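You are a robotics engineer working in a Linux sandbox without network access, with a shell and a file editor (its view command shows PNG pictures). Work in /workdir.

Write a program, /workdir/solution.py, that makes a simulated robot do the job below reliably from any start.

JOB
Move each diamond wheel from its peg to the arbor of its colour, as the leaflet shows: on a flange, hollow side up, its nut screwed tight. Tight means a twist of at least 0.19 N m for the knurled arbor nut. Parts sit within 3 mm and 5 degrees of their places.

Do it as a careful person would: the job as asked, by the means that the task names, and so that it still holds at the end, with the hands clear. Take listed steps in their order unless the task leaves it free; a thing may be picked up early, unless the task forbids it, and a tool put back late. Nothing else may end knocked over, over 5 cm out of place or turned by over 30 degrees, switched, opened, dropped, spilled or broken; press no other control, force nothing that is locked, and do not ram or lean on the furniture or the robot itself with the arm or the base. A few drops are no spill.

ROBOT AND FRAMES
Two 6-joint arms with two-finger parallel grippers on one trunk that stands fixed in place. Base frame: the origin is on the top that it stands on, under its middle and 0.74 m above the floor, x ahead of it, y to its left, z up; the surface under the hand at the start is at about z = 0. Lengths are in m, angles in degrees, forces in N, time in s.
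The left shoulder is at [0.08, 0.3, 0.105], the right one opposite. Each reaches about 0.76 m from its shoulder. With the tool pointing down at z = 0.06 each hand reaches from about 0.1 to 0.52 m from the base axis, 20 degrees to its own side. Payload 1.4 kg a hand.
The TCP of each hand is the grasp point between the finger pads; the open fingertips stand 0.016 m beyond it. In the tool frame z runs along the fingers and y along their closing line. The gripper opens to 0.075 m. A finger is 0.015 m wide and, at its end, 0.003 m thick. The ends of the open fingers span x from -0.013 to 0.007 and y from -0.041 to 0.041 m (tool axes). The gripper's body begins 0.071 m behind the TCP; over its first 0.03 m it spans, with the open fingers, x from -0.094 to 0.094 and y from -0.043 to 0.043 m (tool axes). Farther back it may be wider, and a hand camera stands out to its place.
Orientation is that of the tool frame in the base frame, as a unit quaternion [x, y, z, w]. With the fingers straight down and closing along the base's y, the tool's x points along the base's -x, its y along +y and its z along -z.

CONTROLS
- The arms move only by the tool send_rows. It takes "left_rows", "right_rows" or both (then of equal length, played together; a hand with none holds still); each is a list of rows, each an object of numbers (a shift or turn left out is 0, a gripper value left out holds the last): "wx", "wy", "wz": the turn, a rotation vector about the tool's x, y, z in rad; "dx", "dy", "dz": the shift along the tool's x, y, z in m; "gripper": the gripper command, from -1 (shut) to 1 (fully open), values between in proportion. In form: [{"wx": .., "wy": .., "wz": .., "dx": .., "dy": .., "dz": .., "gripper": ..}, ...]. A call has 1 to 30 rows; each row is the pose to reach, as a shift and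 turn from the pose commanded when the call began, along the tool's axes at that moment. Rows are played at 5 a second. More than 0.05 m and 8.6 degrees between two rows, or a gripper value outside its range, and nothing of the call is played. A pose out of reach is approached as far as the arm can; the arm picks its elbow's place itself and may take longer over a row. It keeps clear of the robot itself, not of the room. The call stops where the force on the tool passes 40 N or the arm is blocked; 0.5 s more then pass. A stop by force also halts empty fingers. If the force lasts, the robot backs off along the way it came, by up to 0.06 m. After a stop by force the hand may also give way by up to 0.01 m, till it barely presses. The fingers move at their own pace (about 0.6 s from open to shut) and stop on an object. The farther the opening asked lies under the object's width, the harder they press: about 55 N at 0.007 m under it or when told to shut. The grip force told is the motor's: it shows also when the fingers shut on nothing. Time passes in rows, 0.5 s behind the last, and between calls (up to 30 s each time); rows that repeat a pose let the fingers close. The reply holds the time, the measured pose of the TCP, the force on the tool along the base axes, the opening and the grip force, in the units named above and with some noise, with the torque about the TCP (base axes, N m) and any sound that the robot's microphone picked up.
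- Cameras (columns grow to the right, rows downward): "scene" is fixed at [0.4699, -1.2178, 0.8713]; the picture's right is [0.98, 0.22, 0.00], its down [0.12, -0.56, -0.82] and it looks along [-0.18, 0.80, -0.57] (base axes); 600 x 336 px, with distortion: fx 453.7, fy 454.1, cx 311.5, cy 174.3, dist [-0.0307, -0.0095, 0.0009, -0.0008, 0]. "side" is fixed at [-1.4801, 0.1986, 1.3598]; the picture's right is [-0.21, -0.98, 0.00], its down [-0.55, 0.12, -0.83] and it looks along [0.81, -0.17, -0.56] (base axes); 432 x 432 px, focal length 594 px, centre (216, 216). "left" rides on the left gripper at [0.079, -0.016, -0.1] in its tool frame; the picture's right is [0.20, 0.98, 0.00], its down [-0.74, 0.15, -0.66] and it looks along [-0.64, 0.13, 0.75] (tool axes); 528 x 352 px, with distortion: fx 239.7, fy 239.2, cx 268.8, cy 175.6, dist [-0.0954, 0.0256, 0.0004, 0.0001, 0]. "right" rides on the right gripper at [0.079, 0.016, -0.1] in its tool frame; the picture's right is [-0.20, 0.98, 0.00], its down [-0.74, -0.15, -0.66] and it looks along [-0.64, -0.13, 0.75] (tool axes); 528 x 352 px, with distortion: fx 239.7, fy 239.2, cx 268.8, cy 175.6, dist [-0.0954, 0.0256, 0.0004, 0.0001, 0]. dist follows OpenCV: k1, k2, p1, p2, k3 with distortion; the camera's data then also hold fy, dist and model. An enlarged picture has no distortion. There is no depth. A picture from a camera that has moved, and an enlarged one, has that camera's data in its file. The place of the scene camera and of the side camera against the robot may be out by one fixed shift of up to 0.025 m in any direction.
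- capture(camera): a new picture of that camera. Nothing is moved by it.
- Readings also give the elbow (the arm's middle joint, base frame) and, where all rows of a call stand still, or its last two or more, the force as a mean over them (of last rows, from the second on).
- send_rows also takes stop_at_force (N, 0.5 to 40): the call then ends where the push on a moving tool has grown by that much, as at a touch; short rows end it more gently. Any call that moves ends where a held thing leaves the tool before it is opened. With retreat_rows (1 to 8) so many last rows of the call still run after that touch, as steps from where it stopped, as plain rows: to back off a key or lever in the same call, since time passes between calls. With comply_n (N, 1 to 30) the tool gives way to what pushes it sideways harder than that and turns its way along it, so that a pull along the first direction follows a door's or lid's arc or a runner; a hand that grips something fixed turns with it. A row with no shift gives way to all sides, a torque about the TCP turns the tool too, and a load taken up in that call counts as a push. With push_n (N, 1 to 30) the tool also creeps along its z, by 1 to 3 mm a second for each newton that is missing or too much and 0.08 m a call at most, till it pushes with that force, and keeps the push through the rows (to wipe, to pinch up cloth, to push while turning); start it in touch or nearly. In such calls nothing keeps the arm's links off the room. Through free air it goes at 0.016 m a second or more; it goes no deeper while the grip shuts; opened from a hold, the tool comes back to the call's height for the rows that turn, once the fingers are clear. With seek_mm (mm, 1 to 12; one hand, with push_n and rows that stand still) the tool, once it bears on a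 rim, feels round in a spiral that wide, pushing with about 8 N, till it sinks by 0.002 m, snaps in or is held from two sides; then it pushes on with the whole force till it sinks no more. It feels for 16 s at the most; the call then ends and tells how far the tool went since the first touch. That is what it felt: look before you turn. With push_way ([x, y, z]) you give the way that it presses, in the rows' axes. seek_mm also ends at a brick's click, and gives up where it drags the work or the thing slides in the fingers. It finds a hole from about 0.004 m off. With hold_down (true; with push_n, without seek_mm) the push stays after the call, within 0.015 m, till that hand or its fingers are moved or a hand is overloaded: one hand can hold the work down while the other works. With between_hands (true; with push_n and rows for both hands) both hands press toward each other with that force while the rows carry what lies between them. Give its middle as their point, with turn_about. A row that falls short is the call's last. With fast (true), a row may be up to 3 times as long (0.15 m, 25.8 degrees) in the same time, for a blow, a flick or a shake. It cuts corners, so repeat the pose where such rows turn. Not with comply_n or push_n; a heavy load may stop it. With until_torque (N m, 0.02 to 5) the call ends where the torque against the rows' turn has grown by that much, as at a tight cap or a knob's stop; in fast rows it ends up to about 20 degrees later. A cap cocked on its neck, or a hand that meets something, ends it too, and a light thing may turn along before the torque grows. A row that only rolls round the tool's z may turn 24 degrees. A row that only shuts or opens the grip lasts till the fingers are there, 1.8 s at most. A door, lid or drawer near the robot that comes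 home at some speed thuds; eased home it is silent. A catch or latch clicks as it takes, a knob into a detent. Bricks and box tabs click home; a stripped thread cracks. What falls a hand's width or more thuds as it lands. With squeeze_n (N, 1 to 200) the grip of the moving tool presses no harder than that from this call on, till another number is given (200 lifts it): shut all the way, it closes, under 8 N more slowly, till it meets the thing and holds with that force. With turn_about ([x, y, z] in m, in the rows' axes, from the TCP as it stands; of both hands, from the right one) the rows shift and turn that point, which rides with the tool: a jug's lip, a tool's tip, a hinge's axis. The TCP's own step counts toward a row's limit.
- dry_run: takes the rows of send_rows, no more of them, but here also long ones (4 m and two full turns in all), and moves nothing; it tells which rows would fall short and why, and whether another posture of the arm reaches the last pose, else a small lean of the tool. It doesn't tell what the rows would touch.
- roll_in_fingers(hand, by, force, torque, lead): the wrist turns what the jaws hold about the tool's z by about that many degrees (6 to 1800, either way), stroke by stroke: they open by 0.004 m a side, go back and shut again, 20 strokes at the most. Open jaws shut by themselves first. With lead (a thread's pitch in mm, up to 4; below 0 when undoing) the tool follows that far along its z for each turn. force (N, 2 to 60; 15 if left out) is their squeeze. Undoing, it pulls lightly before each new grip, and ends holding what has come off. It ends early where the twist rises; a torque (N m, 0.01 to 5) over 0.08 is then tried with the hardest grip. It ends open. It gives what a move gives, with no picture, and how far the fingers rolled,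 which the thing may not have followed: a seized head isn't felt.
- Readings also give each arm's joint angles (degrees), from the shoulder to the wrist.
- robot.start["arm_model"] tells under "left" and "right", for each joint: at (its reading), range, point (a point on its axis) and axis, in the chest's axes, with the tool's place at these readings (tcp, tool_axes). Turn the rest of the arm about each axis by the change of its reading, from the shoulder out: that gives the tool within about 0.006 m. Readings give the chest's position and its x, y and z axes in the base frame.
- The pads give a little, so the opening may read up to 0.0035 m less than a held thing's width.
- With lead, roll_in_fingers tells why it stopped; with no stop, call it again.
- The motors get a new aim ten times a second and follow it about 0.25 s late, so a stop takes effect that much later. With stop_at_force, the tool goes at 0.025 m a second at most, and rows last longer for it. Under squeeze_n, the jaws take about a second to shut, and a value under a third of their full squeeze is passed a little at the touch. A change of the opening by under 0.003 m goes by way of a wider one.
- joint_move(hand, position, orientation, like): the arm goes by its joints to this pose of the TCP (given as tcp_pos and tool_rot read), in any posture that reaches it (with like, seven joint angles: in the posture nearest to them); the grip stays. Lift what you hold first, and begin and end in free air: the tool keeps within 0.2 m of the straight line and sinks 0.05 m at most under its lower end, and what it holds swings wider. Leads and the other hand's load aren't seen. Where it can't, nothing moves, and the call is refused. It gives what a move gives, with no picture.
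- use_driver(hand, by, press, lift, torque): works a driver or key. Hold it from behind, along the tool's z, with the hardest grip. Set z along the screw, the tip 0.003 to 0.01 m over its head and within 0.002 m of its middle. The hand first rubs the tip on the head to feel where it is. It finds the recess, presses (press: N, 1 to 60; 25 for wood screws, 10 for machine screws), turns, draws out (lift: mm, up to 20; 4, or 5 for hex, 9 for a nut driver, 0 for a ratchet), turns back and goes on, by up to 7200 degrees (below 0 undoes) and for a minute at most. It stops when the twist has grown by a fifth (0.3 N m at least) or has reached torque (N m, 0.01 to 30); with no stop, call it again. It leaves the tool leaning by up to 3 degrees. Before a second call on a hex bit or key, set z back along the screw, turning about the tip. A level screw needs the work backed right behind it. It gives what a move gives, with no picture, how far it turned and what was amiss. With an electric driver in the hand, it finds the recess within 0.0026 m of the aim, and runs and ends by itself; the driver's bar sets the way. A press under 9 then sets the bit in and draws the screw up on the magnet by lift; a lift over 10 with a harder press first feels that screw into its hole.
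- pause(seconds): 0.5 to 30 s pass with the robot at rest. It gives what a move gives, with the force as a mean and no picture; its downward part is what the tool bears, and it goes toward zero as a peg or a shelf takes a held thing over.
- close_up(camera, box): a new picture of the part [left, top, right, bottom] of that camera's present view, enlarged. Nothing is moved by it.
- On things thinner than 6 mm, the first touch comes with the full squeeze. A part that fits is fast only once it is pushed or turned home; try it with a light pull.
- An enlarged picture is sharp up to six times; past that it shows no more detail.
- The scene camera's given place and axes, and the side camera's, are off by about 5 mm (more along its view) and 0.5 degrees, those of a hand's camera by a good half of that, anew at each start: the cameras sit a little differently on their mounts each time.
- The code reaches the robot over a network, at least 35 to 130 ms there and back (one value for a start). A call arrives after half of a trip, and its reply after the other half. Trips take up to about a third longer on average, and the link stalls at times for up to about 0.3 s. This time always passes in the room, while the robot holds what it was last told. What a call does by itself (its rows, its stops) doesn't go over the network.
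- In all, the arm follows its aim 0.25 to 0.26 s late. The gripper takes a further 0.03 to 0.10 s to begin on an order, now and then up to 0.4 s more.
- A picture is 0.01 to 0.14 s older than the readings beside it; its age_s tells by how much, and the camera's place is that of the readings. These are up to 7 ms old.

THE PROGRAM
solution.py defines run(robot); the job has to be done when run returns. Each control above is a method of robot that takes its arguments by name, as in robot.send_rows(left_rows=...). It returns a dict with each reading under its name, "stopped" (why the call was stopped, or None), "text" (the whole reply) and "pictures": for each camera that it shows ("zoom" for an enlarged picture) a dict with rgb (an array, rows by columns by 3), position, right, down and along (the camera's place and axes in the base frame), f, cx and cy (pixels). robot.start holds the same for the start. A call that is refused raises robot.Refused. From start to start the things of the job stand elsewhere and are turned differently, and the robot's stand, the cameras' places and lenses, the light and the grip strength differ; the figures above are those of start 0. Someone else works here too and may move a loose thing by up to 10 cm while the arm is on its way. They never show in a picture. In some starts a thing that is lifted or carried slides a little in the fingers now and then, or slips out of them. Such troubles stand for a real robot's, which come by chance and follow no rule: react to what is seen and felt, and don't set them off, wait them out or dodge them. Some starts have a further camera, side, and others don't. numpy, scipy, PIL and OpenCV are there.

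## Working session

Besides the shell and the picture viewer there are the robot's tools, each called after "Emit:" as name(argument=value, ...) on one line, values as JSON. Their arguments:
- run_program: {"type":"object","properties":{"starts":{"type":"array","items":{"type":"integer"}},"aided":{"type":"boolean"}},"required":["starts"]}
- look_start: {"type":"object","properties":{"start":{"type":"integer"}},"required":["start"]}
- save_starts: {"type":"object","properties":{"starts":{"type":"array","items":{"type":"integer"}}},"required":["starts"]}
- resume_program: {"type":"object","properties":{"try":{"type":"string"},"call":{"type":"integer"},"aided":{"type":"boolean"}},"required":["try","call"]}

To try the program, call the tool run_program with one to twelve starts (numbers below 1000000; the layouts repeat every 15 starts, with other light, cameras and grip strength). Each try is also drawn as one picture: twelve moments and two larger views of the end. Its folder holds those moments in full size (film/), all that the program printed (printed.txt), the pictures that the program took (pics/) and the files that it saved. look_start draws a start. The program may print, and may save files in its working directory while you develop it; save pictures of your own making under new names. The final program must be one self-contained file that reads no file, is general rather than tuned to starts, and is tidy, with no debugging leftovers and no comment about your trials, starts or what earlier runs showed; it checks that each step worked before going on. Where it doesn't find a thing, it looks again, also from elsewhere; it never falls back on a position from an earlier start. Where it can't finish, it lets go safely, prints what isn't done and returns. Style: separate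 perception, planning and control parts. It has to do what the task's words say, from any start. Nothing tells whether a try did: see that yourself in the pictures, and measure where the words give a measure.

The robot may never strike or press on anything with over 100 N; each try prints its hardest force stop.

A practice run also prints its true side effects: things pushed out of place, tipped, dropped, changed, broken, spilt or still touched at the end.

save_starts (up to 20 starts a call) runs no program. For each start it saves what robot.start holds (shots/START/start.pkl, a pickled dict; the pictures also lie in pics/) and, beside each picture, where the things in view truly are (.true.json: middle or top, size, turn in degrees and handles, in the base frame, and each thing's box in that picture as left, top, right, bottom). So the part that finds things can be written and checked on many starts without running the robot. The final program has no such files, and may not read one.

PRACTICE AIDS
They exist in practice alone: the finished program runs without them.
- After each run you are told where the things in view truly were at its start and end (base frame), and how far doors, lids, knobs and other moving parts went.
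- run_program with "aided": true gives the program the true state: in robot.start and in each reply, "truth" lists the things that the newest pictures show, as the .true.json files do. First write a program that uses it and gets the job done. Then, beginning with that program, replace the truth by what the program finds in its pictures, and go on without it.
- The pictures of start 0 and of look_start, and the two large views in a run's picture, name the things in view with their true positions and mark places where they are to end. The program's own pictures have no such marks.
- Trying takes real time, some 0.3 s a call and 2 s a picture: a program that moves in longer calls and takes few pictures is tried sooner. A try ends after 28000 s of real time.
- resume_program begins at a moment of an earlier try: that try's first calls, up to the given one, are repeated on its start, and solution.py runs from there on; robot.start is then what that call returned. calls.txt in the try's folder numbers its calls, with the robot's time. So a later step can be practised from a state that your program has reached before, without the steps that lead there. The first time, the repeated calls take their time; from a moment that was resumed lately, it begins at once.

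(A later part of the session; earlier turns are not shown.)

```bash
cd /workdir && cat src/10_geometry.py src/15_kinematics.py src/20_shapes.py
```

```text
"""Mount three diamond wheels on their arbors: flanges first, then wheels, then nuts.

Everything is reckoned in the frame of the arbor plate: its origin lies on the bench
under the middle arbor, x runs along the row of arbors and y towards the feed pegs.
Lengths are in metres and angles in radians; a pose is a 4 x 4 matrix.
"""
import contextlib
import itertools
import re
from collections import Counter, namedtuple

import cv2
import numpy as np
from scipy.sparse.csgraph import dijkstra
from scipy.spatial.transform import Rotation

MM = 1e-3
DEG = np.pi / 180
UP = np.array([0.0, 0.0, 1.0])


class Setback(Exception):
    """A step did not work; the state has to be looked at again."""


# --------------------------------------------------------------------------- geometry

def pose(turn=(0, 0, 0), at=(0, 0, 0)):
    """Poses from rotation vectors and positions, broadcast against each other."""
    turn, at = np.broadcast_arrays(np.asarray(turn, float), np.asarray(at, float))
    out = np.zeros(at.shape[:-1] + (4, 4))
    matrices = Rotation.from_rotvec(np.array(turn).reshape(-1, 3)).as_matrix()
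    out[..., :3, :3] = matrices.reshape(at.shape[:-1] + (3, 3))
    out[..., :3, 3] = at
    out[..., 3, 3] = 1
    return out


def hinge(axis, angle, at=(0, 0, 0)):
    """Poses turned about one coordinate axis (0, 1 or 2)."""
    out = np.tile(np.eye(4), np.shape(angle) + (1, 1))
    i, j = (axis + 1) % 3, (axis + 2) % 3
    out[..., i, i] = out[..., j, j] = np.cos(angle)
    out[..., j, i] = np.sin(angle)
    out[..., i, j] = -out[..., j, i]
    out[..., :3, 3] = at
    return out


def shift(x=0.0, y=0.0, z=0.0):
    return hinge(2, 0.0, (x, y, z))


inverse = np.linalg.inv


def carry(frame, points):
    """Points of a frame, given in the frame's parent."""
    return np.asarray(points) @ frame[:3, :3].T + frame[:3, 3]


def local(frame, points):
    return (np.asarray(points) - frame[:3, 3]) @ frame[:3, :3]


def nudge(frame, step):
    """Turn a frame about its own origin by step[:3] and shift it by step[3:]."""
    step = np.asarray(step)
    out = pose(step[..., :3]) @ frame
    out[..., :3, 3] = frame[..., :3, 3] + step[..., 3:]
    return out


def gap(a, b):
    """The step that nudges a into b."""
    turn = b[..., :3, :3] @ np.swapaxes(a[..., :3, :3], -1, -2)
    vector = Rotation.from_matrix(turn.reshape(-1, 3, 3)).as_rotvec().reshape(turn.shape[:-1])
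    return np.concatenate([vector, b[..., :3, 3] - a[..., :3, 3]], -1)


def length(vectors):
    return np.linalg.norm(vectors, axis=-1)


def unit(vectors):
    return vectors / (length(vectors)[..., None] + 1e-12)


def lean(frame):
    """The angle between a frame's z axis and the vertical."""
    return np.arccos(np.clip(frame[..., 2, 2], -1, 1))


def circle(count):
    angle = np.linspace(0, 2 * np.pi, count, endpoint=False)
    return np.stack([np.cos(angle), np.sin(angle), 0 * angle], -1)


def spread(turn, move):
    """A pose covariance from standard deviations, one for all axes or one for each."""
    return np.diag(np.r_[np.broadcast_to(turn, 3), np.broadcast_to(move, 3)] ** 2 + 1e-14)


# ------------------------------------------------------------------------- kinematics

# Each joint's axis and its place on the link before it.
JOINTS = ((2, (0, 0, 0)), (1, (0.02, 0, 0.105)), (1, (0, 0, 0.264)),
          (1, (-0.06, 0, 0.245)), (0, (0, 0, 0.074)), (2, (0, 0, 0)))
JOINT_LOW = np.array([-148, -88, 29, -88, -88, -118]) * DEG
JOINT_HIGH = np.array([148, 118, 175, 88, 88, 118]) * DEG
WRIST_TO_TOOL = shift(0.044, 0, 0.1663)
FEET = {"left": shift(0.06, 0.3), "right": shift(0.06, -0.3)}
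FULL_OPENING = 75 * MM


def link_poses(joints):
    """The poses of five links and of the tool in the frame of the arm's foot."""
    steps = (hinge(axis, joints[..., i], at) for i, (axis, at) in enumerate(JOINTS))
    frames = list(itertools.accumulate(steps, np.matmul))
    return frames[:5] + [frames[5] @ WRIST_TO_TOOL]


def solve_joints(tool):
    """The joints for tool poses, elbow up; out of reach, the elbow comes out below its range."""
    wrist = (tool @ inverse(WRIST_TO_TOOL))[..., :3, 3]
    swing = np.arctan2(wrist[..., 1], wrist[..., 0])
    turned = hinge(2, -swing) @ tool
    pitch = np.arctan2(turned[..., 0, 2], turned[..., 2, 2]) % (2 * np.pi)
    side = -np.arcsin(np.clip(turned[..., 1, 2], -1, 1))
    rolled = hinge(0, -side) @ hinge(1, -pitch) @ turned
    shoulder, upper, fore, hand = (np.array(at) for _, at in JOINTS[1:5])
    out = length(wrist[..., :2]) - shoulder[0] - hand[2] * np.sin(pitch)
    up = wrist[..., 2] - shoulder[2] - hand[2] * np.cos(pitch)
    a, b = length(upper), length(fore)
    bend = np.arccos(np.clip((out ** 2 + up ** 2 - a ** 2 - b ** 2) / (2 * a * b), -1, 1))
    lift = np.arctan2(out, up) - np.arctan2(b * np.sin(bend), a + b * np.cos(bend))
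    elbow = bend - np.arctan2(fore[0], fore[2])
    roll = np.arctan2(rolled[..., 1, 0], rolled[..., 0, 0])
    return np.stack([swing, lift, elbow, pitch - lift - elbow, side, roll], -1)


def joint_room(joints):
    """How far the tightest joint is from the end of its range."""
    return np.minimum(joints - JOINT_LOW, JOINT_HIGH - joints).min(-1)


def tool_reading(reply, hand):
    return pose(Rotation.from_quat(reply[f"{hand}_tool_rot"]).as_rotvec(), reply[f"{hand}_tcp_pos"])

# ----------------------------------------------------------------- perception: shapes

COLOURS = ("red", "green", "blue")
GREY, OWN = 3, -1                    # picture channel of an edge: brightness, or the thing's colour
NEAR, FAR, BOTH = 1, -1, 0           # the half of a circle, as the camera sees it
MORE, LESS, EITHER = 1, -1, 0        # the channel inside an edge against outside


def edge_rows(points, tangents, outwards, channel, sense):
    """Edge samples, one a row: point, tangent, outward direction, channel, sense."""
    columns = np.broadcast_arrays(points, tangents, outwards)
    return np.c_[np.hstack(columns), np.tile([channel, sense], (len(points), 1))]


def line_rows(a, b, outward, channel, sense, count):
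    a, b = np.asarray(a, float), np.asarray(b, float)
    along = np.linspace(0.1, 0.9, count)[:, None]
    return edge_rows(a + along * (b - a), unit(b - a), outward, channel, sense)


def turned_rows(frame, rows):
    """Edge rows of a frame, given in the frame's parent."""
    vectors = (rows[:, :9].reshape(-1, 3) @ frame[:3, :3].T).reshape(-1, 9)
    return np.c_[vectors[:, :3] + frame[:3, 3], vectors[:, 3:], rows[:, 9:]]


class Shape:
    """A solid turned about z, with the edges that it shows. Given in millimetres.

    tubes: (inner radius, outer radius, bottom, top) make up the solid;
    rings: (radius, height, half, channel, sense) are circular edges seen from above them;
    under: the same for those seen from below;
    walls: (radius, bottom, top, channel, sense) show as two outlines each;
    lines: ready edge rows of straight edges.
    """

    def __init__(self, tubes=(), rings=(), under=(), walls=(), lines=()):
        self.tubes = np.reshape(tubes, (-1, 4)) * MM
        self.rings, self.under, self.walls, self.lines = rings, under, walls, list(lines)
        self.radius = self.tubes[:, 1].max(initial=0)
        self.height = self.tubes[:, 3].max(initial=0)
        self.skin = np.reshape([circle(12) * radius * share + UP * z for _, radius, bottom, top in self.tubes
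                                for share, z in ((1, bottom), (1, top), (0.55, bottom))], (-1, 3))

    def edges(self, eye):
        rows = list(self.lines)
        rings = [r for r in self.rings if eye[2] > r[1] * MM] + [r for r in self.under if eye[2] < r[1] * MM]
        for radius, z, half, channel, sense in rings:
            out = circle(int(24 + 1.2 * radius))
            out = out[half * (out @ eye - radius * MM) >= 0]
            rows.append(edge_rows((out * radius + UP * z) * MM, np.cross(UP, out), out, channel, sense))
        for radius, bottom, top, channel, sense in self.walls:
            if length(eye[:2]) > 1.5 * radius * MM:
                for side in (1, -1):
                    angle = np.arctan2(eye[1], eye[0]) + side * np.arccos(radius * MM / length(eye[:2]))
                    out = np.array([np.cos(angle), np.sin(angle), 0])
                    ends = [(out * radius + UP * z) * MM for z in (bottom, top)]
                    rows.append(line_rows(*ends, out, channel, sense, int(2 + (top - bottom) / 4)))
        return np.vstack(rows)

    def hides(self, points, eye, grow=-0.6 * MM):
        """Which points lie behind the solid, grown by that much."""
        hidden = np.zeros(len(points), bool)
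        ray = eye - points
        rise = np.where(abs(ray[:, 2]) < 1e-9, 1e-9, ray[:, 2])
        closest = -(points[:, :2] * ray[:, :2]).sum(1) / ((ray[:, :2] ** 2).sum(1) + 1e-12)
        for inner, outer, bottom, top in self.tubes:
            ends = [np.clip((z - points[:, 2]) / rise, 0, 1) for z in (bottom - grow, top + grow)]
            first, last = np.minimum(*ends), np.maximum(*ends)
            radii = [length(points[:, :2] + ray[:, :2] * t[:, None])
                     for t in (first, last, np.clip(closest, first, last))]
            through_wall = (np.maximum(radii[0], radii[1]) > inner - grow) | (inner == 0)
            hidden |= (last > first) & (radii[2] < outer + grow) & through_wall
        return hidden

    def distance(self, points):
        radius, z = length(points[..., :2]), points[..., 2]
        best = np.full(radius.shape, np.inf)
        for inner, outer, bottom, top in self.tubes:
            across = np.maximum(radius - outer, inner - radius) if inner else radius - outer
            best = np.minimum(best, corner_distance(np.stack([across, np.maximum(z - top, bottom - z)], -1)))
        return best


def corner_distance(beyond):
    """Signed distance from a solid, given how far a point lies beyond its faces."""
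    return length(np.maximum(beyond, 0)) + np.minimum(beyond.max(-1), 0)


def rectangle_rows(x, y, z, channel, sense, spacing):
    corners = np.array([(x[0], y[0], z), (x[1], y[0], z), (x[1], y[1], z), (x[0], y[1], z)]) * MM
    return [line_rows(a, b, np.cross(unit(b - a), UP), channel, sense, 2 + int(length(b - a) / MM / spacing))
            for a, b in zip(corners, np.roll(corners, -1, 0))]


BENCH_LOW, BENCH_HIGH, WALL_Y = np.array([-0.54, -0.33]), np.array([0.5, 0.45]), 0.47
PITCH = 130 * MM                     # between neighbouring arbors, and pegs
PEG_ROW = 145 * MM
THREAD_TOP, THREAD_LEAD, STUD_TOP = 55 * MM, 1.5 * MM, 67 * MM
PEG_SEAT = 24 * MM

ARBOR = Shape(
    tubes=[(0, 36, 12, 15), (0, 17, 15, 28), (0, 10, 28, 66)],
    rings=[(36, 15, FAR, OWN, MORE), (36, 12.5, NEAR, OWN, MORE), (16.8, 27.7, FAR, OWN, LESS),
           (8.4, 66.9, BOTH, GREY, EITHER)],
    walls=[(9.9, 30, 64, GREY, EITHER)],
    lines=rectangle_rows((-35, 35), (-53.4, -38.8), 12, OWN, MORE, 6))
PEG = Shape(
    tubes=[(0, 20, 8, 24), (0, 9, 24, 39.5)],
    rings=[(8.2, 40, BOTH, GREY, EITHER)])
PLATES = Shape(lines=rectangle_rows((-200, 200), (-55, 55), 11.5, GREY, EITHER, 12))
FLANGE = Shape(
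    tubes=[(11, 25, 0, 14)],
    rings=[(24.8, 13.8, FAR, GREY, EITHER), (24.5, 14, NEAR, GREY, EITHER), (11.25, 13.8, BOTH, GREY, EITHER),
           (25, 0.3, NEAR, GREY, EITHER), (11, 0.3, FAR, GREY, EITHER)],
    walls=[(25, 1, 13, GREY, EITHER)])
WHEEL = Shape(
    tubes=[(11, 37.5, 0, 8), (30.5, 37.5, 8, 28)],
    rings=[(37.3, 27.8, FAR, GREY, EITHER), (37.3, 26, NEAR, OWN, LESS), (37.3, 0.2, NEAR, OWN, MORE),
           (30.5, 28, NEAR, OWN, MORE), (30.5, 26, FAR, OWN, MORE), (11, 8, NEAR, OWN, LESS)],
    under=[(37.3, 0.2, FAR, OWN, MORE), (37.3, 26, NEAR, OWN, MORE), (11, 0, BOTH, GREY, EITHER)],
    walls=[(37.3, 1, 25, OWN, MORE)])
NUT = Shape(
    tubes=[(0, 17, 0, 3), (0, 13, 3, 26), (0, 19, 26, 44)],
    rings=[(19, 43.1, FAR, GREY, EITHER), (18, 43.9, NEAR, GREY, LESS), (18.7, 43.2, NEAR, GREY, MORE),
           (18.9, 26.7, NEAR, GREY, EITHER), (16.7, 3.1, BOTH, GREY, LESS)],
    under=[(19, 43.5, NEAR, GREY, LESS), (19, 26.5, FAR, GREY, LESS), (16.8, 0.2, FAR, GREY, EITHER),
           (11, 0, BOTH, GREY, EITHER)],
    walls=[(19, 27, 42, GREY, LESS), (13, 4, 25, GREY, LESS)])
SHAPES = {"flange": FLANGE, "wheel": WHEEL, "nut": NUT}                   # in the leaflet's order
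SEATS = {"flange": 28 * MM, "wheel": 42 * MM, "nut": 50 * MM}             # their heights on an arbor
LEAFLET_SIZE = np.array([210, 98, 268]) * MM        # half width, half depth, height
LEAFLET_FACE = hinge(0, 60 * DEG, (0, -96 * MM, 6 * MM))
LEAFLET = Shape(lines=[turned_rows(LEAFLET_FACE, rows)
                       for rows in rectangle_rows((-210, 210), (0, 303), 0, GREY, MORE, 12)])


def finger_shape(opening):
    """The outlines of both fingertips in the tool's frame."""
    tip, tip_outer, knee = (6.2, 0, 15.3), (6.2, 2.8, 15.3), (8.5, 6.3, -14.3)
    heel, spine = (-5.2, 0, 14.8), (-21, -0.4, -6)
    outline = [(tip, tip_outer, (1, 0, 1), 10), (tip_outer, knee, (0, 1, 0), 14),
               (tip, heel, (0, -1, 0), 6), (heel, spine, (0, -1, 0), 10)]
    rows = []
    for side, (a, b, out, count) in itertools.product((1, -1), outline):
        mirror, offset = np.array([1, side, 1]), np.array([0, side * opening / 2, 0])
        rows.append(line_rows(mirror * a * MM + offset, mirror * b * MM + offset, mirror * out, GREY, LESS, count))
    return Shape(lines=rows)


def gripper_hulls(opening):
    """Convex pieces that cover what the hand camera sees of its own gripper."""
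    def slab(front, back, thickness, z):
        return list(itertools.product((front, back), (-1, thickness), [z]))
    knee = slab(9.5, -29, 7.5, -14)
    pieces = [slab(7, -6, 4, 16.5) + knee, knee + slab(10, -70, 28, -66)]
    body = [itertools.product((-94, -14), (-half, half), (-110, front)) for half, front in ((52, -52), (95, -75))]
    return [np.array(piece) * (1, side, 1) * MM + (0, side * opening / 2, 0)
            for piece in pieces for side in (1, -1)] + [np.array(list(box)) * MM for box in body]


class Body:
    """A thing in the room: where it is believed to be and how surely (None: fixed)."""

    def __init__(self, kind, shape, frame, colour=None, cov=None):
        self.kind, self.shape, self.pose, self.colour, self.cov = kind, shape, frame, colour, cov
        self.held = self.tight = False
        self.seat = None             # the peg or arbor that it is on

    @property
    def at(self):
        return self.pose[:3, 3]

    @property
    def middle(self):
        return carry(self.pose, UP * self.shape.height / 2)

    def __str__(self):
        return self.kind if self.colour is None else f"{COLOURS[self.colour]} {self.kind}"
```

```bash
cd /workdir && cat src/50_room.py src/55_motion.py src/60_grips.py
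```

```text
# ------------------------------------------------------------------ planning: the room

# Boxes (middle, half size): the arbor plate, the feed rack, and the neighbouring workplace.
BLOCKS = np.array([[(0, 0, 0), (0.2, 0.055, 0.012)], [(0, PEG_ROW, 0), (0.2, 0.04, 0.008)],
                   [(0.44, 0.03, 0), (0.06, 0.06, 0.027)], [(0.9, 0.1, 0), (0.4, 0.17, 0.095)],
                   [(0.9, 0.36, 0), (0.39, 0.14, 0.28)]])
POLE = [((-0.035, 0, 0), (-0.035, 0, 0.06), 0.052), ((-0.035, 0, 0.06), (-0.17, 0, 0.62), 0.03)]


def rod_distance(points, a, b, radius):
    along = np.clip((points - a) @ (b - a) / ((b - a) @ (b - a)), 0, 1)
    return length(points - a - along[..., None] * (b - a)) - radius


class Room:
    """What is known of the fixtures, the parts and all else that is in the way."""

    def __init__(self, stand):
        self.stand = stand           # the pose of the robot's base frame
        self.arbors = [Body("arbor", ARBOR, shift(i * PITCH)) for i in (-1, 0, 1)]
        self.pegs = [Body("peg", PEG, shift(i * PITCH, PEG_ROW)) for i in (-1, 0, 1)]
        self.fixtures = self.arbors + self.pegs + [Body("plate", PLATES, shift())]
        self.leaflet = Body("leaflet", LEAFLET, shift(y=0.33))
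        self.parts, self.missing = [], []
        self.missed = []             # where parts were looked for in vain: kind and middle
        self.cameras = {}            # the fixed ones: pose and covariance

    def bodies(self):
        return self.fixtures + self.parts

    def marks(self):
        """The things whose places are sure enough to find a camera by."""
        return self.fixtures + [part for part in self.parts if part.seat and part.kind != "nut"]

    def all_of(self, kind):
        return [part for part in self.parts if part.kind == kind]

    def on(self, arbor, kind):
        return next((part for part in self.all_of(kind) if part.seat is arbor), None)

    def post_in(self, part):
        """The arbor or peg that goes through a part's bore."""
        return next((post for post in self.arbors + self.pegs if length((part.at - post.at)[:2]) < 5 * MM), None)

    def place(self, part, frame):
        """Note where a part was seen, and whether it sits there as it should."""
        part.pose, part.held, part.seat = frame, False, None
        if part in self.missing:
            self.missing.remove(part)
            self.parts.append(part)
        post, level = self.post_in(part), lean(frame) < 4 * DEG
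        above = part.at[2] - (PEG_SEAT if post in self.pegs else SEATS[part.kind])
        if post and level and -2.5 * MM < above < (8 if part.kind == "nut" else 2.5) * MM:
            if post in self.pegs or (part.colour in (None, post.colour) and not self.on(post, part.kind)):
                part.seat = post
        part.cov = (THREADED if part.kind == "nut" else SEATED) if part.seat else LOOSE if level else ASKEW

    def lose(self, part):
        part.held, part.seat = False, None
        self.parts.remove(part)
        self.missing.append(part)
        self.missed.append((part.kind, part.middle))

    def seats_near(self, part):
        """Poses of a missing part on the free arbors and pegs near where it was last."""
        height = THREAD_TOP if part.kind == "nut" else SEATS[part.kind]
        seats = [shift(z=height) @ arbor.pose for arbor in self.arbors if not self.on(arbor, part.kind)]
        seats += [shift(z=PEG_SEAT) @ peg.pose for peg in self.pegs if not self.on(peg, "wheel")]
        return [seat for seat in seats if part.pose is not None and length((seat[:3, 3] - part.at)[:2]) < 0.1]

    def trunk_distance(self, points):
        """How far points are from the robot's own pole and from the feet of its arms."""
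        inside = local(self.stand, points)
        foot = abs(abs(inside - (0.06, 0, 0)) - (0, 0.3, 0))
        slope = foot[..., 1:] @ (0.66, 0.75) - 0.075
        distances = [rod_distance(inside, np.array(a), np.array(b), radius) for a, b, radius in POLE]
        distances += [np.maximum(corner_distance(foot - (0.04, 0.102, 0.07)), slope), rod_distance(foot, 0 * UP, 0.1 * UP, 0.055)]
        return np.min(distances, 0)

    def distance(self, points, ignore=()):
        """How far points are from the nearest thing that stands on the bench."""
        best = np.minimum(WALL_Y - points[..., 1], self.trunk_distance(points))
        for middle, half in BLOCKS:
            best = np.minimum(best, corner_distance(abs(points - middle) - half))
        if self.leaflet not in ignore:
            inside = local(self.leaflet.pose, points)
            beyond = np.concatenate([abs(inside) - LEAFLET_SIZE, local(LEAFLET_FACE, inside)[..., 2:]], -1)
            best = np.minimum(best, beyond.max(-1) - 3 * MM)
        low = points[..., 2] < 0.15
        nearest, points = best[low], points[low]
        for body in self.arbors + self.pegs + self.parts:
            near = (abs(points[:, :2] - body.at[:2]) < 0.1).all(1)
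            if near.any() and not body.held and body not in ignore:
                nearest[near] = np.minimum(nearest[near], body.shape.distance(local(body.pose, points[near])))
        best[low] = nearest
        return best

    def settle(self, part, frames, eye):
        """Poses of a part, each slid along its line of sight to the lowest place where it can rest."""
        frames = np.array(frames)
        skins = part.shape.skin @ np.swapaxes(frames[:, :3, :3], 1, 2) + frames[:, None, :3, 3]
        rays = eye - skins.mean(1)
        lifts = np.r_[0:14, 14:72:4][:, None] * MM
        slides = (lifts - skins[..., 2].min(1))[..., None] * rays / rays[:, 2:]
        overlap = np.maximum(-self.distance(skins + slides[:, :, None], [part, self.leaflet]), 0).max(-1)
        frames[:, :3, 3] += slides[np.argmin(overlap + 0.1 * lifts, 0), range(len(frames))]
        return frames

    def in_sight(self, points, eye, ignore=()):
        """Which points no known thing hides from the eye."""
        steps = np.linspace(0.02, 0.6, 20)[:, None, None]
        rays = points + np.minimum(steps, length(eye - points)[:, None]) * unit(eye - points)
        seen = (self.distance(rays, self.bodies()) > 0).all(0)
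        for body in self.bodies():
            if body not in ignore:
                seen &= ~body.shape.hides(local(body.pose, points), local(body.pose, eye), 3 * MM)
        return seen

# ------------------------------------------------------------------- planning: motions

# Balls (x, y, z, radius) in millimetres that cover a finger, from its inner face, and the gripper.
FINGER_BALLS = np.array([(x, y, z, r) for z, y, r, xs in (
    (13.3, 1.5, 2.2, (-4, 0, 4.3)), (6, 2, 3.5, (-9, -3, 3.5)), (-4, 2.5, 5, (-15, -6, 2.5)),
    (-17, 4, 7.5, (-26, -13, 1)), (-34, 8, 12, (-40, -21, -2)), (-56, 11, 18, (-58, -32, -7))) for x in xs])
PALM_BALLS = np.array([(x, y, -94, 33) for x in (-70, -28) for y in (-32, 0, 32)]
                      + [(-44, 0, -128, 40), (-44, 0, -166, 46), (5, 0, -118, 18), (45, 0, -112, 18)])
CLEAR = 12 * MM                      # kept free round the arm while it travels
BODY_MARGIN = 30 * MM                # more round its own body, which the robot will not come near
CRUISE = 58 * MM                     # above anything that lies loose on the bench


def spaced(corners, step):
    """Joints along a chain of corners, at most that far apart."""
    parts = [np.linspace(a, b, 2 + int(abs(b - a).max() / step))[1:] for a, b in zip(corners, corners[1:])]
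    return np.vstack([corners[0]] + parts)


def travel(a, b):
    """Roughly how far the hand goes between two postures."""
    return length((a - b) * (0.35, 0.3, 0.25, 0.15, 0.12, 0.05))


def cheapest_way(cost):
    """The nodes from the first to the second of a graph; none if they are not joined."""
    reached, before = dijkstra(cost, indices=1, return_predecessors=True)
    way = [0] if np.isfinite(reached[0]) else []
    while way and way[-1] != 1:
        way.append(before[way[-1]])
    return way


class Mover:
    """Finds free postures and routes for one arm."""

    def __init__(self, room, model):
        self.room, self.model = room, model
        self.other_arm = np.zeros((0, 3)), np.zeros(0)
        self.shunned = []            # postures that have failed

    def hand_balls(self, opening, load=None):
        """Centres in the tool's frame and radii; load is a held part with its pose in that frame."""
        balls = [FINGER_BALLS * (1, side, 1, 1) * MM + (0, side * opening / 2, 0, 0) for side in (1, -1)]
        balls += [PALM_BALLS * MM, np.r_[carry(self.model.mount, (0, 0, -0.012)), 0.026]]
        if load:
            balls.append(np.pad(carry(load[1], load[0].shape.skin), ((0, 0), (0, 1))))
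        balls = np.vstack(balls)
        return balls[:, :3], balls[:, 3]

    def balls(self, joints, hand):
        """Balls that cover the arm in the room; those of the hand come last."""
        links = self.model.links(joints)
        shoulder, elbow, wrist, knuckle = (link[..., :3, 3] for link in links[1:5])
        crook = elbow - 0.06 * links[2][..., :3, 0]
        motor = knuckle - 0.055 * links[3][..., :3, 0]
        rods = (shoulder, elbow, (0.3, 0.55, 0.8, 1)), (crook, wrist, (0.1, 0.35, 0.6, 0.8, 1)), (wrist, motor, (1,))
        arm = np.stack([a + t * (b - a) for a, b, along in rods for t in along], -2)
        held = hand[0] @ np.swapaxes(links[5][..., :3, :3], -1, -2) + links[5][..., None, :3, 3]
        return np.concatenate([arm, held], -2), np.r_[np.full(arm.shape[-2], 0.048), hand[1]]

    def clearance(self, joints, hand, ignore=(), bench=0.0):
        """For each posture, the least room round the arm; the bench counts as lower by that much."""
        centres, radii = self.balls(joints, hand)
        room = np.minimum(self.room.distance(centres, ignore), centres[..., 2] + bench) - radii
        upper_arm, rest = centres[..., :3, :], centres[..., 3:, :]
        body = self.room.trunk_distance(rest)
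        for centre, size in zip(*self.other_arm):
            if size > 0.015:
                body = np.minimum(body, length(rest - centre) - size - 0.01)
        body = np.where(radii[3:] > 0, body - radii[3:], np.inf)
        body = np.maximum(0.4 * (body - 12 * MM), body - BODY_MARGIN)
        own = length(rest[..., 7:, None, :] - upper_arm[..., None, :, :]).min(-1) - 0.05 - radii[10:]
        failed = travel(joints[..., None, :], np.reshape(self.shunned, (-1, 6))) - 15 * MM
        return np.concatenate([room[..., 1:], body, own, failed], -1).min(-1)

    def height(self, joints, hand):
        """For each posture, how high the lowest point of the hand and its load is."""
        centres, radii = self.balls(joints, hand)
        return (centres[..., 2] - radii)[..., 10:].min(-1)

    def lifted(self, joints):
        """Postures with the hand raised from this one."""
        tool = self.model.tool(joints)
        across = self.model.links(joints)[1][:3, 1]
        tries = [nudge(tool, np.r_[-tilt * DEG * across, 0, 0, rise])
                 for rise in (0.025, 0.05, 0.085) for tilt in (0, 10, 22)]
        return self.model.joints_for(np.array(tries))

    def route(self, start, goal, hand, ignore=()):
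        """Corners of a short way between two postures that keeps clear, or None."""
        random = np.random.default_rng(0)
        ends = np.vstack([self.lifted(start), self.lifted(goal)])
        ends = np.vstack([start, goal, ends[joint_room(ends) > 2 * DEG]])
        mix = random.random((220, 1))
        more = ends[random.integers(len(ends), size=220)] * mix + ends[random.integers(len(ends), size=220)] * (1 - mix)
        more += random.normal((0, -8, 0, -6, 0, 0), (12, 12, 12, 12, 5, 25), (220, 6)) * DEG * 2 * random.random((220, 1))
        drops = self.height(more[::2], hand) - CRUISE - random.uniform(0.005, 0.06, 110)
        more[::2] = self.model.joints_for(pose(at=-UP * drops[:, None]) @ self.model.tool(more[::2]))
        more = more[joint_room(more) > 2 * DEG]
        nodes = np.vstack([ends, more[self.clearance(more, hand, ignore) > 2 * CLEAR]])
        tight = np.minimum(self.clearance(nodes[:2], hand, ignore), CLEAR) - 1.5 * MM
        cost = travel(nodes[:, None], nodes) + 0.03 + self.fall(nodes, hand)
        cost = (cost + cost.T) / 2
        checked = np.zeros(cost.shape, bool)
        for patience in range(200, 0, -1):
            way = cheapest_way(cost)
            legs = [(a, b) for a, b in zip(way, way[1:]) if not checked[a, b]]
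            if not legs or (patience < 170 and cheapest_way(np.where(checked, cost, np.inf))):
                break
            for a, b in legs:
                checked[a, b] = checked[b, a] = True
                cost[a, b] = cost[b, a] = cost[a, b] + self.toll(nodes[[a, b]], nodes[:2], tight, hand, ignore)
        way = cheapest_way(np.where(checked, cost, np.inf))
        return nodes[way] if way else None

    def toll(self, leg, ends, tight, hand, ignore):
        """The extra cost of a leg for going low or near things; the route's ends may be tight."""
        joints = spaced(leg, 2 * DEG)
        room = self.clearance(joints, hand, ignore)
        needed = np.minimum((tight + 0.25 * travel(joints[:, None], ends)).min(1), CLEAR)
        if (room < needed).any():
            return np.inf
        rates = 4 * (self.height(joints, hand) < CRUISE) + 3 * np.clip(2 - room / CLEAR, 0, 1) + 10 * self.fall(joints, hand)
        return length(np.diff(self.model.tool(joints)[:, :2, 3], axis=0)) @ rates[1:]

    def fall(self, joints, hand):
        """A cost for holding a part higher than it has to go."""
        return 2 * np.maximum(self.height(joints, hand) - STUD_TOP - 2 * CLEAR, 0) * (hand[1] == 0).any()

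    def rest_posture(self):
        """A high posture, with the upper arm upright, that faces away from the arbors."""
        postures = np.array([(swing, 0, 42, 82, 0, 0) for swing in range(-90, 91, 15)]) * DEG
        room = np.minimum(self.clearance(postures, self.hand_balls(FULL_OPENING)), 0.04)
        return postures[np.argmax(20 * room + length(self.model.tool(postures)[:, :2, 3]) - 0.1 * abs(postures[:, 0]))]

    def viewpoint(self, points, weights, random):
        """A free posture from which the hand's camera sees much of some points, from a new angle."""
        postures = random.uniform((-100, -25, 50, 35, -40, -105), (100, 50, 120, 84, 40, 105), (1500, 6)) * DEG
        tools = self.model.tool(postures)
        postures = postures[(abs(tools[:, 2, 3] - 0.21) < 0.08) & (tools[:, 2, 2] < -0.6)]
        postures = postures[self.clearance(postures, self.hand_balls(FULL_OPENING)) > 0.045]
        cameras = self.model.tool(postures) @ self.model.lens()
        shown = np.array([well_shown(camera, points) for camera in cameras])
        earlier = np.array([reading for reading, *_ in self.model.sightings if reading is not None]).reshape(-1, 6)
        novelty = 0.3 + length(postures[:, None, 3:] - earlier[-4:, 3:]).min(1, initial=1)
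        best = np.argsort(-novelty * (shown @ weights))[:8]
        gains = [novelty[i] * weights[shown[i]] @ self.room.in_sight(points[shown[i]], cameras[i, :3, 3]) for i in best]
        return postures[best[np.argmax(gains)]]

# --------------------------------------------------------------------- planning: grips

Grip = namedtuple("Grip", "hold width opening tilt")     # hold: the part's pose in the tool's frame
Reach = namedtuple("Reach", "cost grip place opening joints")
Goal = namedtuple("Goal", "pose rise arbor")
Transfer = namedtuple("Transfer", "cost arm pick goal")
MOUNTING_TILT = 31 * DEG
PICK_RISE = 32 * MM
HOVER = 15 * MM                      # of a held part over a stud


def grips_of(part):
    """The ways to hold a part, with the tool tilted about its closing line."""
    most = 130 if part.kind == "nut" else 55
    grips = []
    for tilt in np.arange(-most, most + 1, 5) * DEG:
        if part.kind == "wheel":
            touches = [((0, side * 34, 20.5), (-2, 0, 8), 7, 24) for side in (1, -1)]
        elif part.kind == "flange":
            touches = [((0, 0, 3 + 6.2 * abs(np.sin(tilt)) + 4.8 * np.cos(tilt)), (0, 0, 10.5), 50, 75)]
        else:
            touches = [((0, 0, 35), (0, 0, 4), 38, 62)]
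        grips += [Grip(hinge(1, np.pi + tilt, np.array(pad) * MM) @ shift(*-np.array(spot) * MM), width * MM, opening * MM, tilt)
                  for spot, pad, width, opening in touches]
    return sorted(grips, key=lambda grip: abs(grip.tilt))


def reaches(mover, grip, place, rise, ignore=(), spare=2 * MM):
    """The ways for the hand to come straight down on a part at a place, best first.

    The part is round, so that any turn of it about its own axis will do.
    """
    places = place @ hinge(2, np.arange(0, 360, 7.5) * DEG)
    tools = places @ inverse(grip.hold)
    steps = np.array([shift(z=height) for height in np.linspace(0, rise, 3)])
    joints = mover.model.joints_for(steps @ tools[:, None])
    slack = joint_room(joints).min(1)
    usable = np.flatnonzero((slack > 2.5 * DEG) & (tools[:, 2, 2] < -0.4) & (abs(tools[:, 2, 1]) < 0.45))
    found = {}
    for share in (0.4, 0.65, 1):
        opening = grip.width + share * (grip.opening - grip.width)
        room = mover.clearance(joints[usable], mover.hand_balls(opening), ignore, 8 * MM).min(1) if len(usable) else usable
        for i, free in zip(usable, room):
            cost = (3 * (1 + tools[i, 2, 2]) + 0.5 * abs(grip.tilt) + 4 * abs(tools[i, 2, 1]) + 0.1 * joints[i, 0, 5] ** 2
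                    + max(0, 1 - slack[i] / (8 * DEG)) + 2 * max(0, 1 - free / (10 * MM)) + (1 - share) ** 2 * 2)
            if free > spare and cost < found.get(i, (np.inf,))[0]:
                found[i] = Reach(cost, grip, places[i], opening, joints[i, -1])
        usable = usable[room > spare]
    return sorted(found.values(), key=lambda reach: reach.cost)


def best_picks(mover, part, place, most_tilt=np.pi):
    """The best way to take a part with each grip that is not much worse than the best."""
    picks = []
    for grip in grips_of(part):
        least = 0.5 * abs(grip.tilt) + 3 * (1 - np.cos(abs(grip.tilt) - lean(place)))
        if abs(grip.tilt) <= most_tilt and least < min([3] + [pick.cost + 0.3 for pick in picks]):
            picks += reaches(mover, grip, place, PICK_RISE, [part])[:1]
    return sorted(picks, key=lambda pick: pick.cost)


def arbor_goal(part, arbor):
    """Where a part is let go on an arbor, and from how far above it comes."""
    height = THREAD_TOP if part.kind == "nut" else SEATS[part.kind]
    return Goal(shift(z=height) @ arbor.pose, STUD_TOP + HOVER - height, arbor)


def plan_direct(arm, part, place, goal):
    """The best way for an arm to bring a part from a place to an arbor, or None."""
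    options = [Transfer(pick.cost + put.cost, arm, pick, goal)
               for pick in best_picks(arm.mover, part, place, MOUNTING_TILT)[:5]
               for put in reaches(arm.mover, pick.grip, goal.pose, goal.rise, [part])[:1]]
    return min(options, key=lambda option: option.cost, default=None)


def free_spots(room, part, arms):
    """Free places on the bench that are handy for all those arms, the handiest first."""
    spots = level_grid((-0.42, -0.24), (0.34, 0.26), 0, 0.02).reshape(-1, 3)
    free = np.min([room.distance(spots + UP * z, [part]) for z in (5 * MM, 35 * MM)], 0) - part.shape.radius
    cost = sum((length(spots - arm.model.foot[:3, 3]) - 0.3) ** 2 for arm in arms)
    cost += 0.03 * length(spots - part.at) - 0.3 * np.minimum(free, 0.06)
    chosen = []
    for i in np.argsort(cost):
        if free[i] > 0.025 and len(chosen) < 12 and all(length(spots[i] - spot) > 0.06 for spot in chosen):
            chosen.append(spots[i])
    return chosen


def plan_transfer(room, arms, part, arbor):
    """The next move of a part on its way to an arbor: straight there, or to a handier place.

    The first arm is the one that works at the arbors.
    """
    goal = arbor_goal(part, arbor)
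    direct = plan_direct(arms[0], part, part.pose, goal)
    if direct:
        return direct
    picks = [(pick.cost + 1.5 * rank, arm, pick) for rank, arm in enumerate(arms)
             for pick in best_picks(arm.mover, part, part.pose)[:4]]
    lying = [hinge(2, heading * DEG) @ hinge(0, np.pi / 2, (0, 0.022, part.shape.radius)) for heading in range(0, 360, 45)]
    for turns in ([shift()], lying) if part.kind == "nut" and lean(part.pose) > 2 else ([shift()],):
        for cost, arm, pick in sorted(picks, key=lambda option: option[0]):
            for spot, turn in itertools.product(free_spots(room, part, {arm, arms[0]}), turns):
                stop = Goal(shift(*spot) @ turn, PICK_RISE, None)
                if reaches(arm.mover, pick.grip, stop.pose, stop.rise, [part]):
                    if turns is lying or plan_direct(arms[0], part, stop.pose, goal):
                        return Transfer(cost, arm, pick, stop)
    return plan_direct(arms[1], part, part.pose, goal)


def plan_put_down(room, arm):
    """A free place on the bench for the held part."""
    part, hold = arm.load
    for spot in free_spots(room, part, [arm]):
        if reaches(arm.mover, arm.grip._replace(hold=hold), shift(*spot), PICK_RISE):
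            return Goal(shift(*spot), PICK_RISE, None)
    arm.mover.shunned.clear()
    raise Setback(f"there is no place to put the {part} down")


def plan_stroke(mover, nut, arbor):
    """A grip on a seated nut, and its turns from the start of the longest stroke to its end."""
    best = []
    for grip in grips_of(nut)[:7]:
        ways = sorted(reaches(mover, grip, shift(z=SEATS["nut"]) @ arbor.pose, 8 * MM, [nut]), key=lambda way: way.joints[5])
        breaks = [i for i in range(1, len(ways)) if ways[i].joints[5] - ways[i - 1].joints[5] > 12 * DEG]
        for first, last in zip([0] + breaks, breaks + [len(ways)]):
            best = max(best, ways[first:last], key=len)
        if len(best) >= 20:
            break
    spare = max(0, len(best) - 27) // 2
    return best[spare:len(best) - spare]
```

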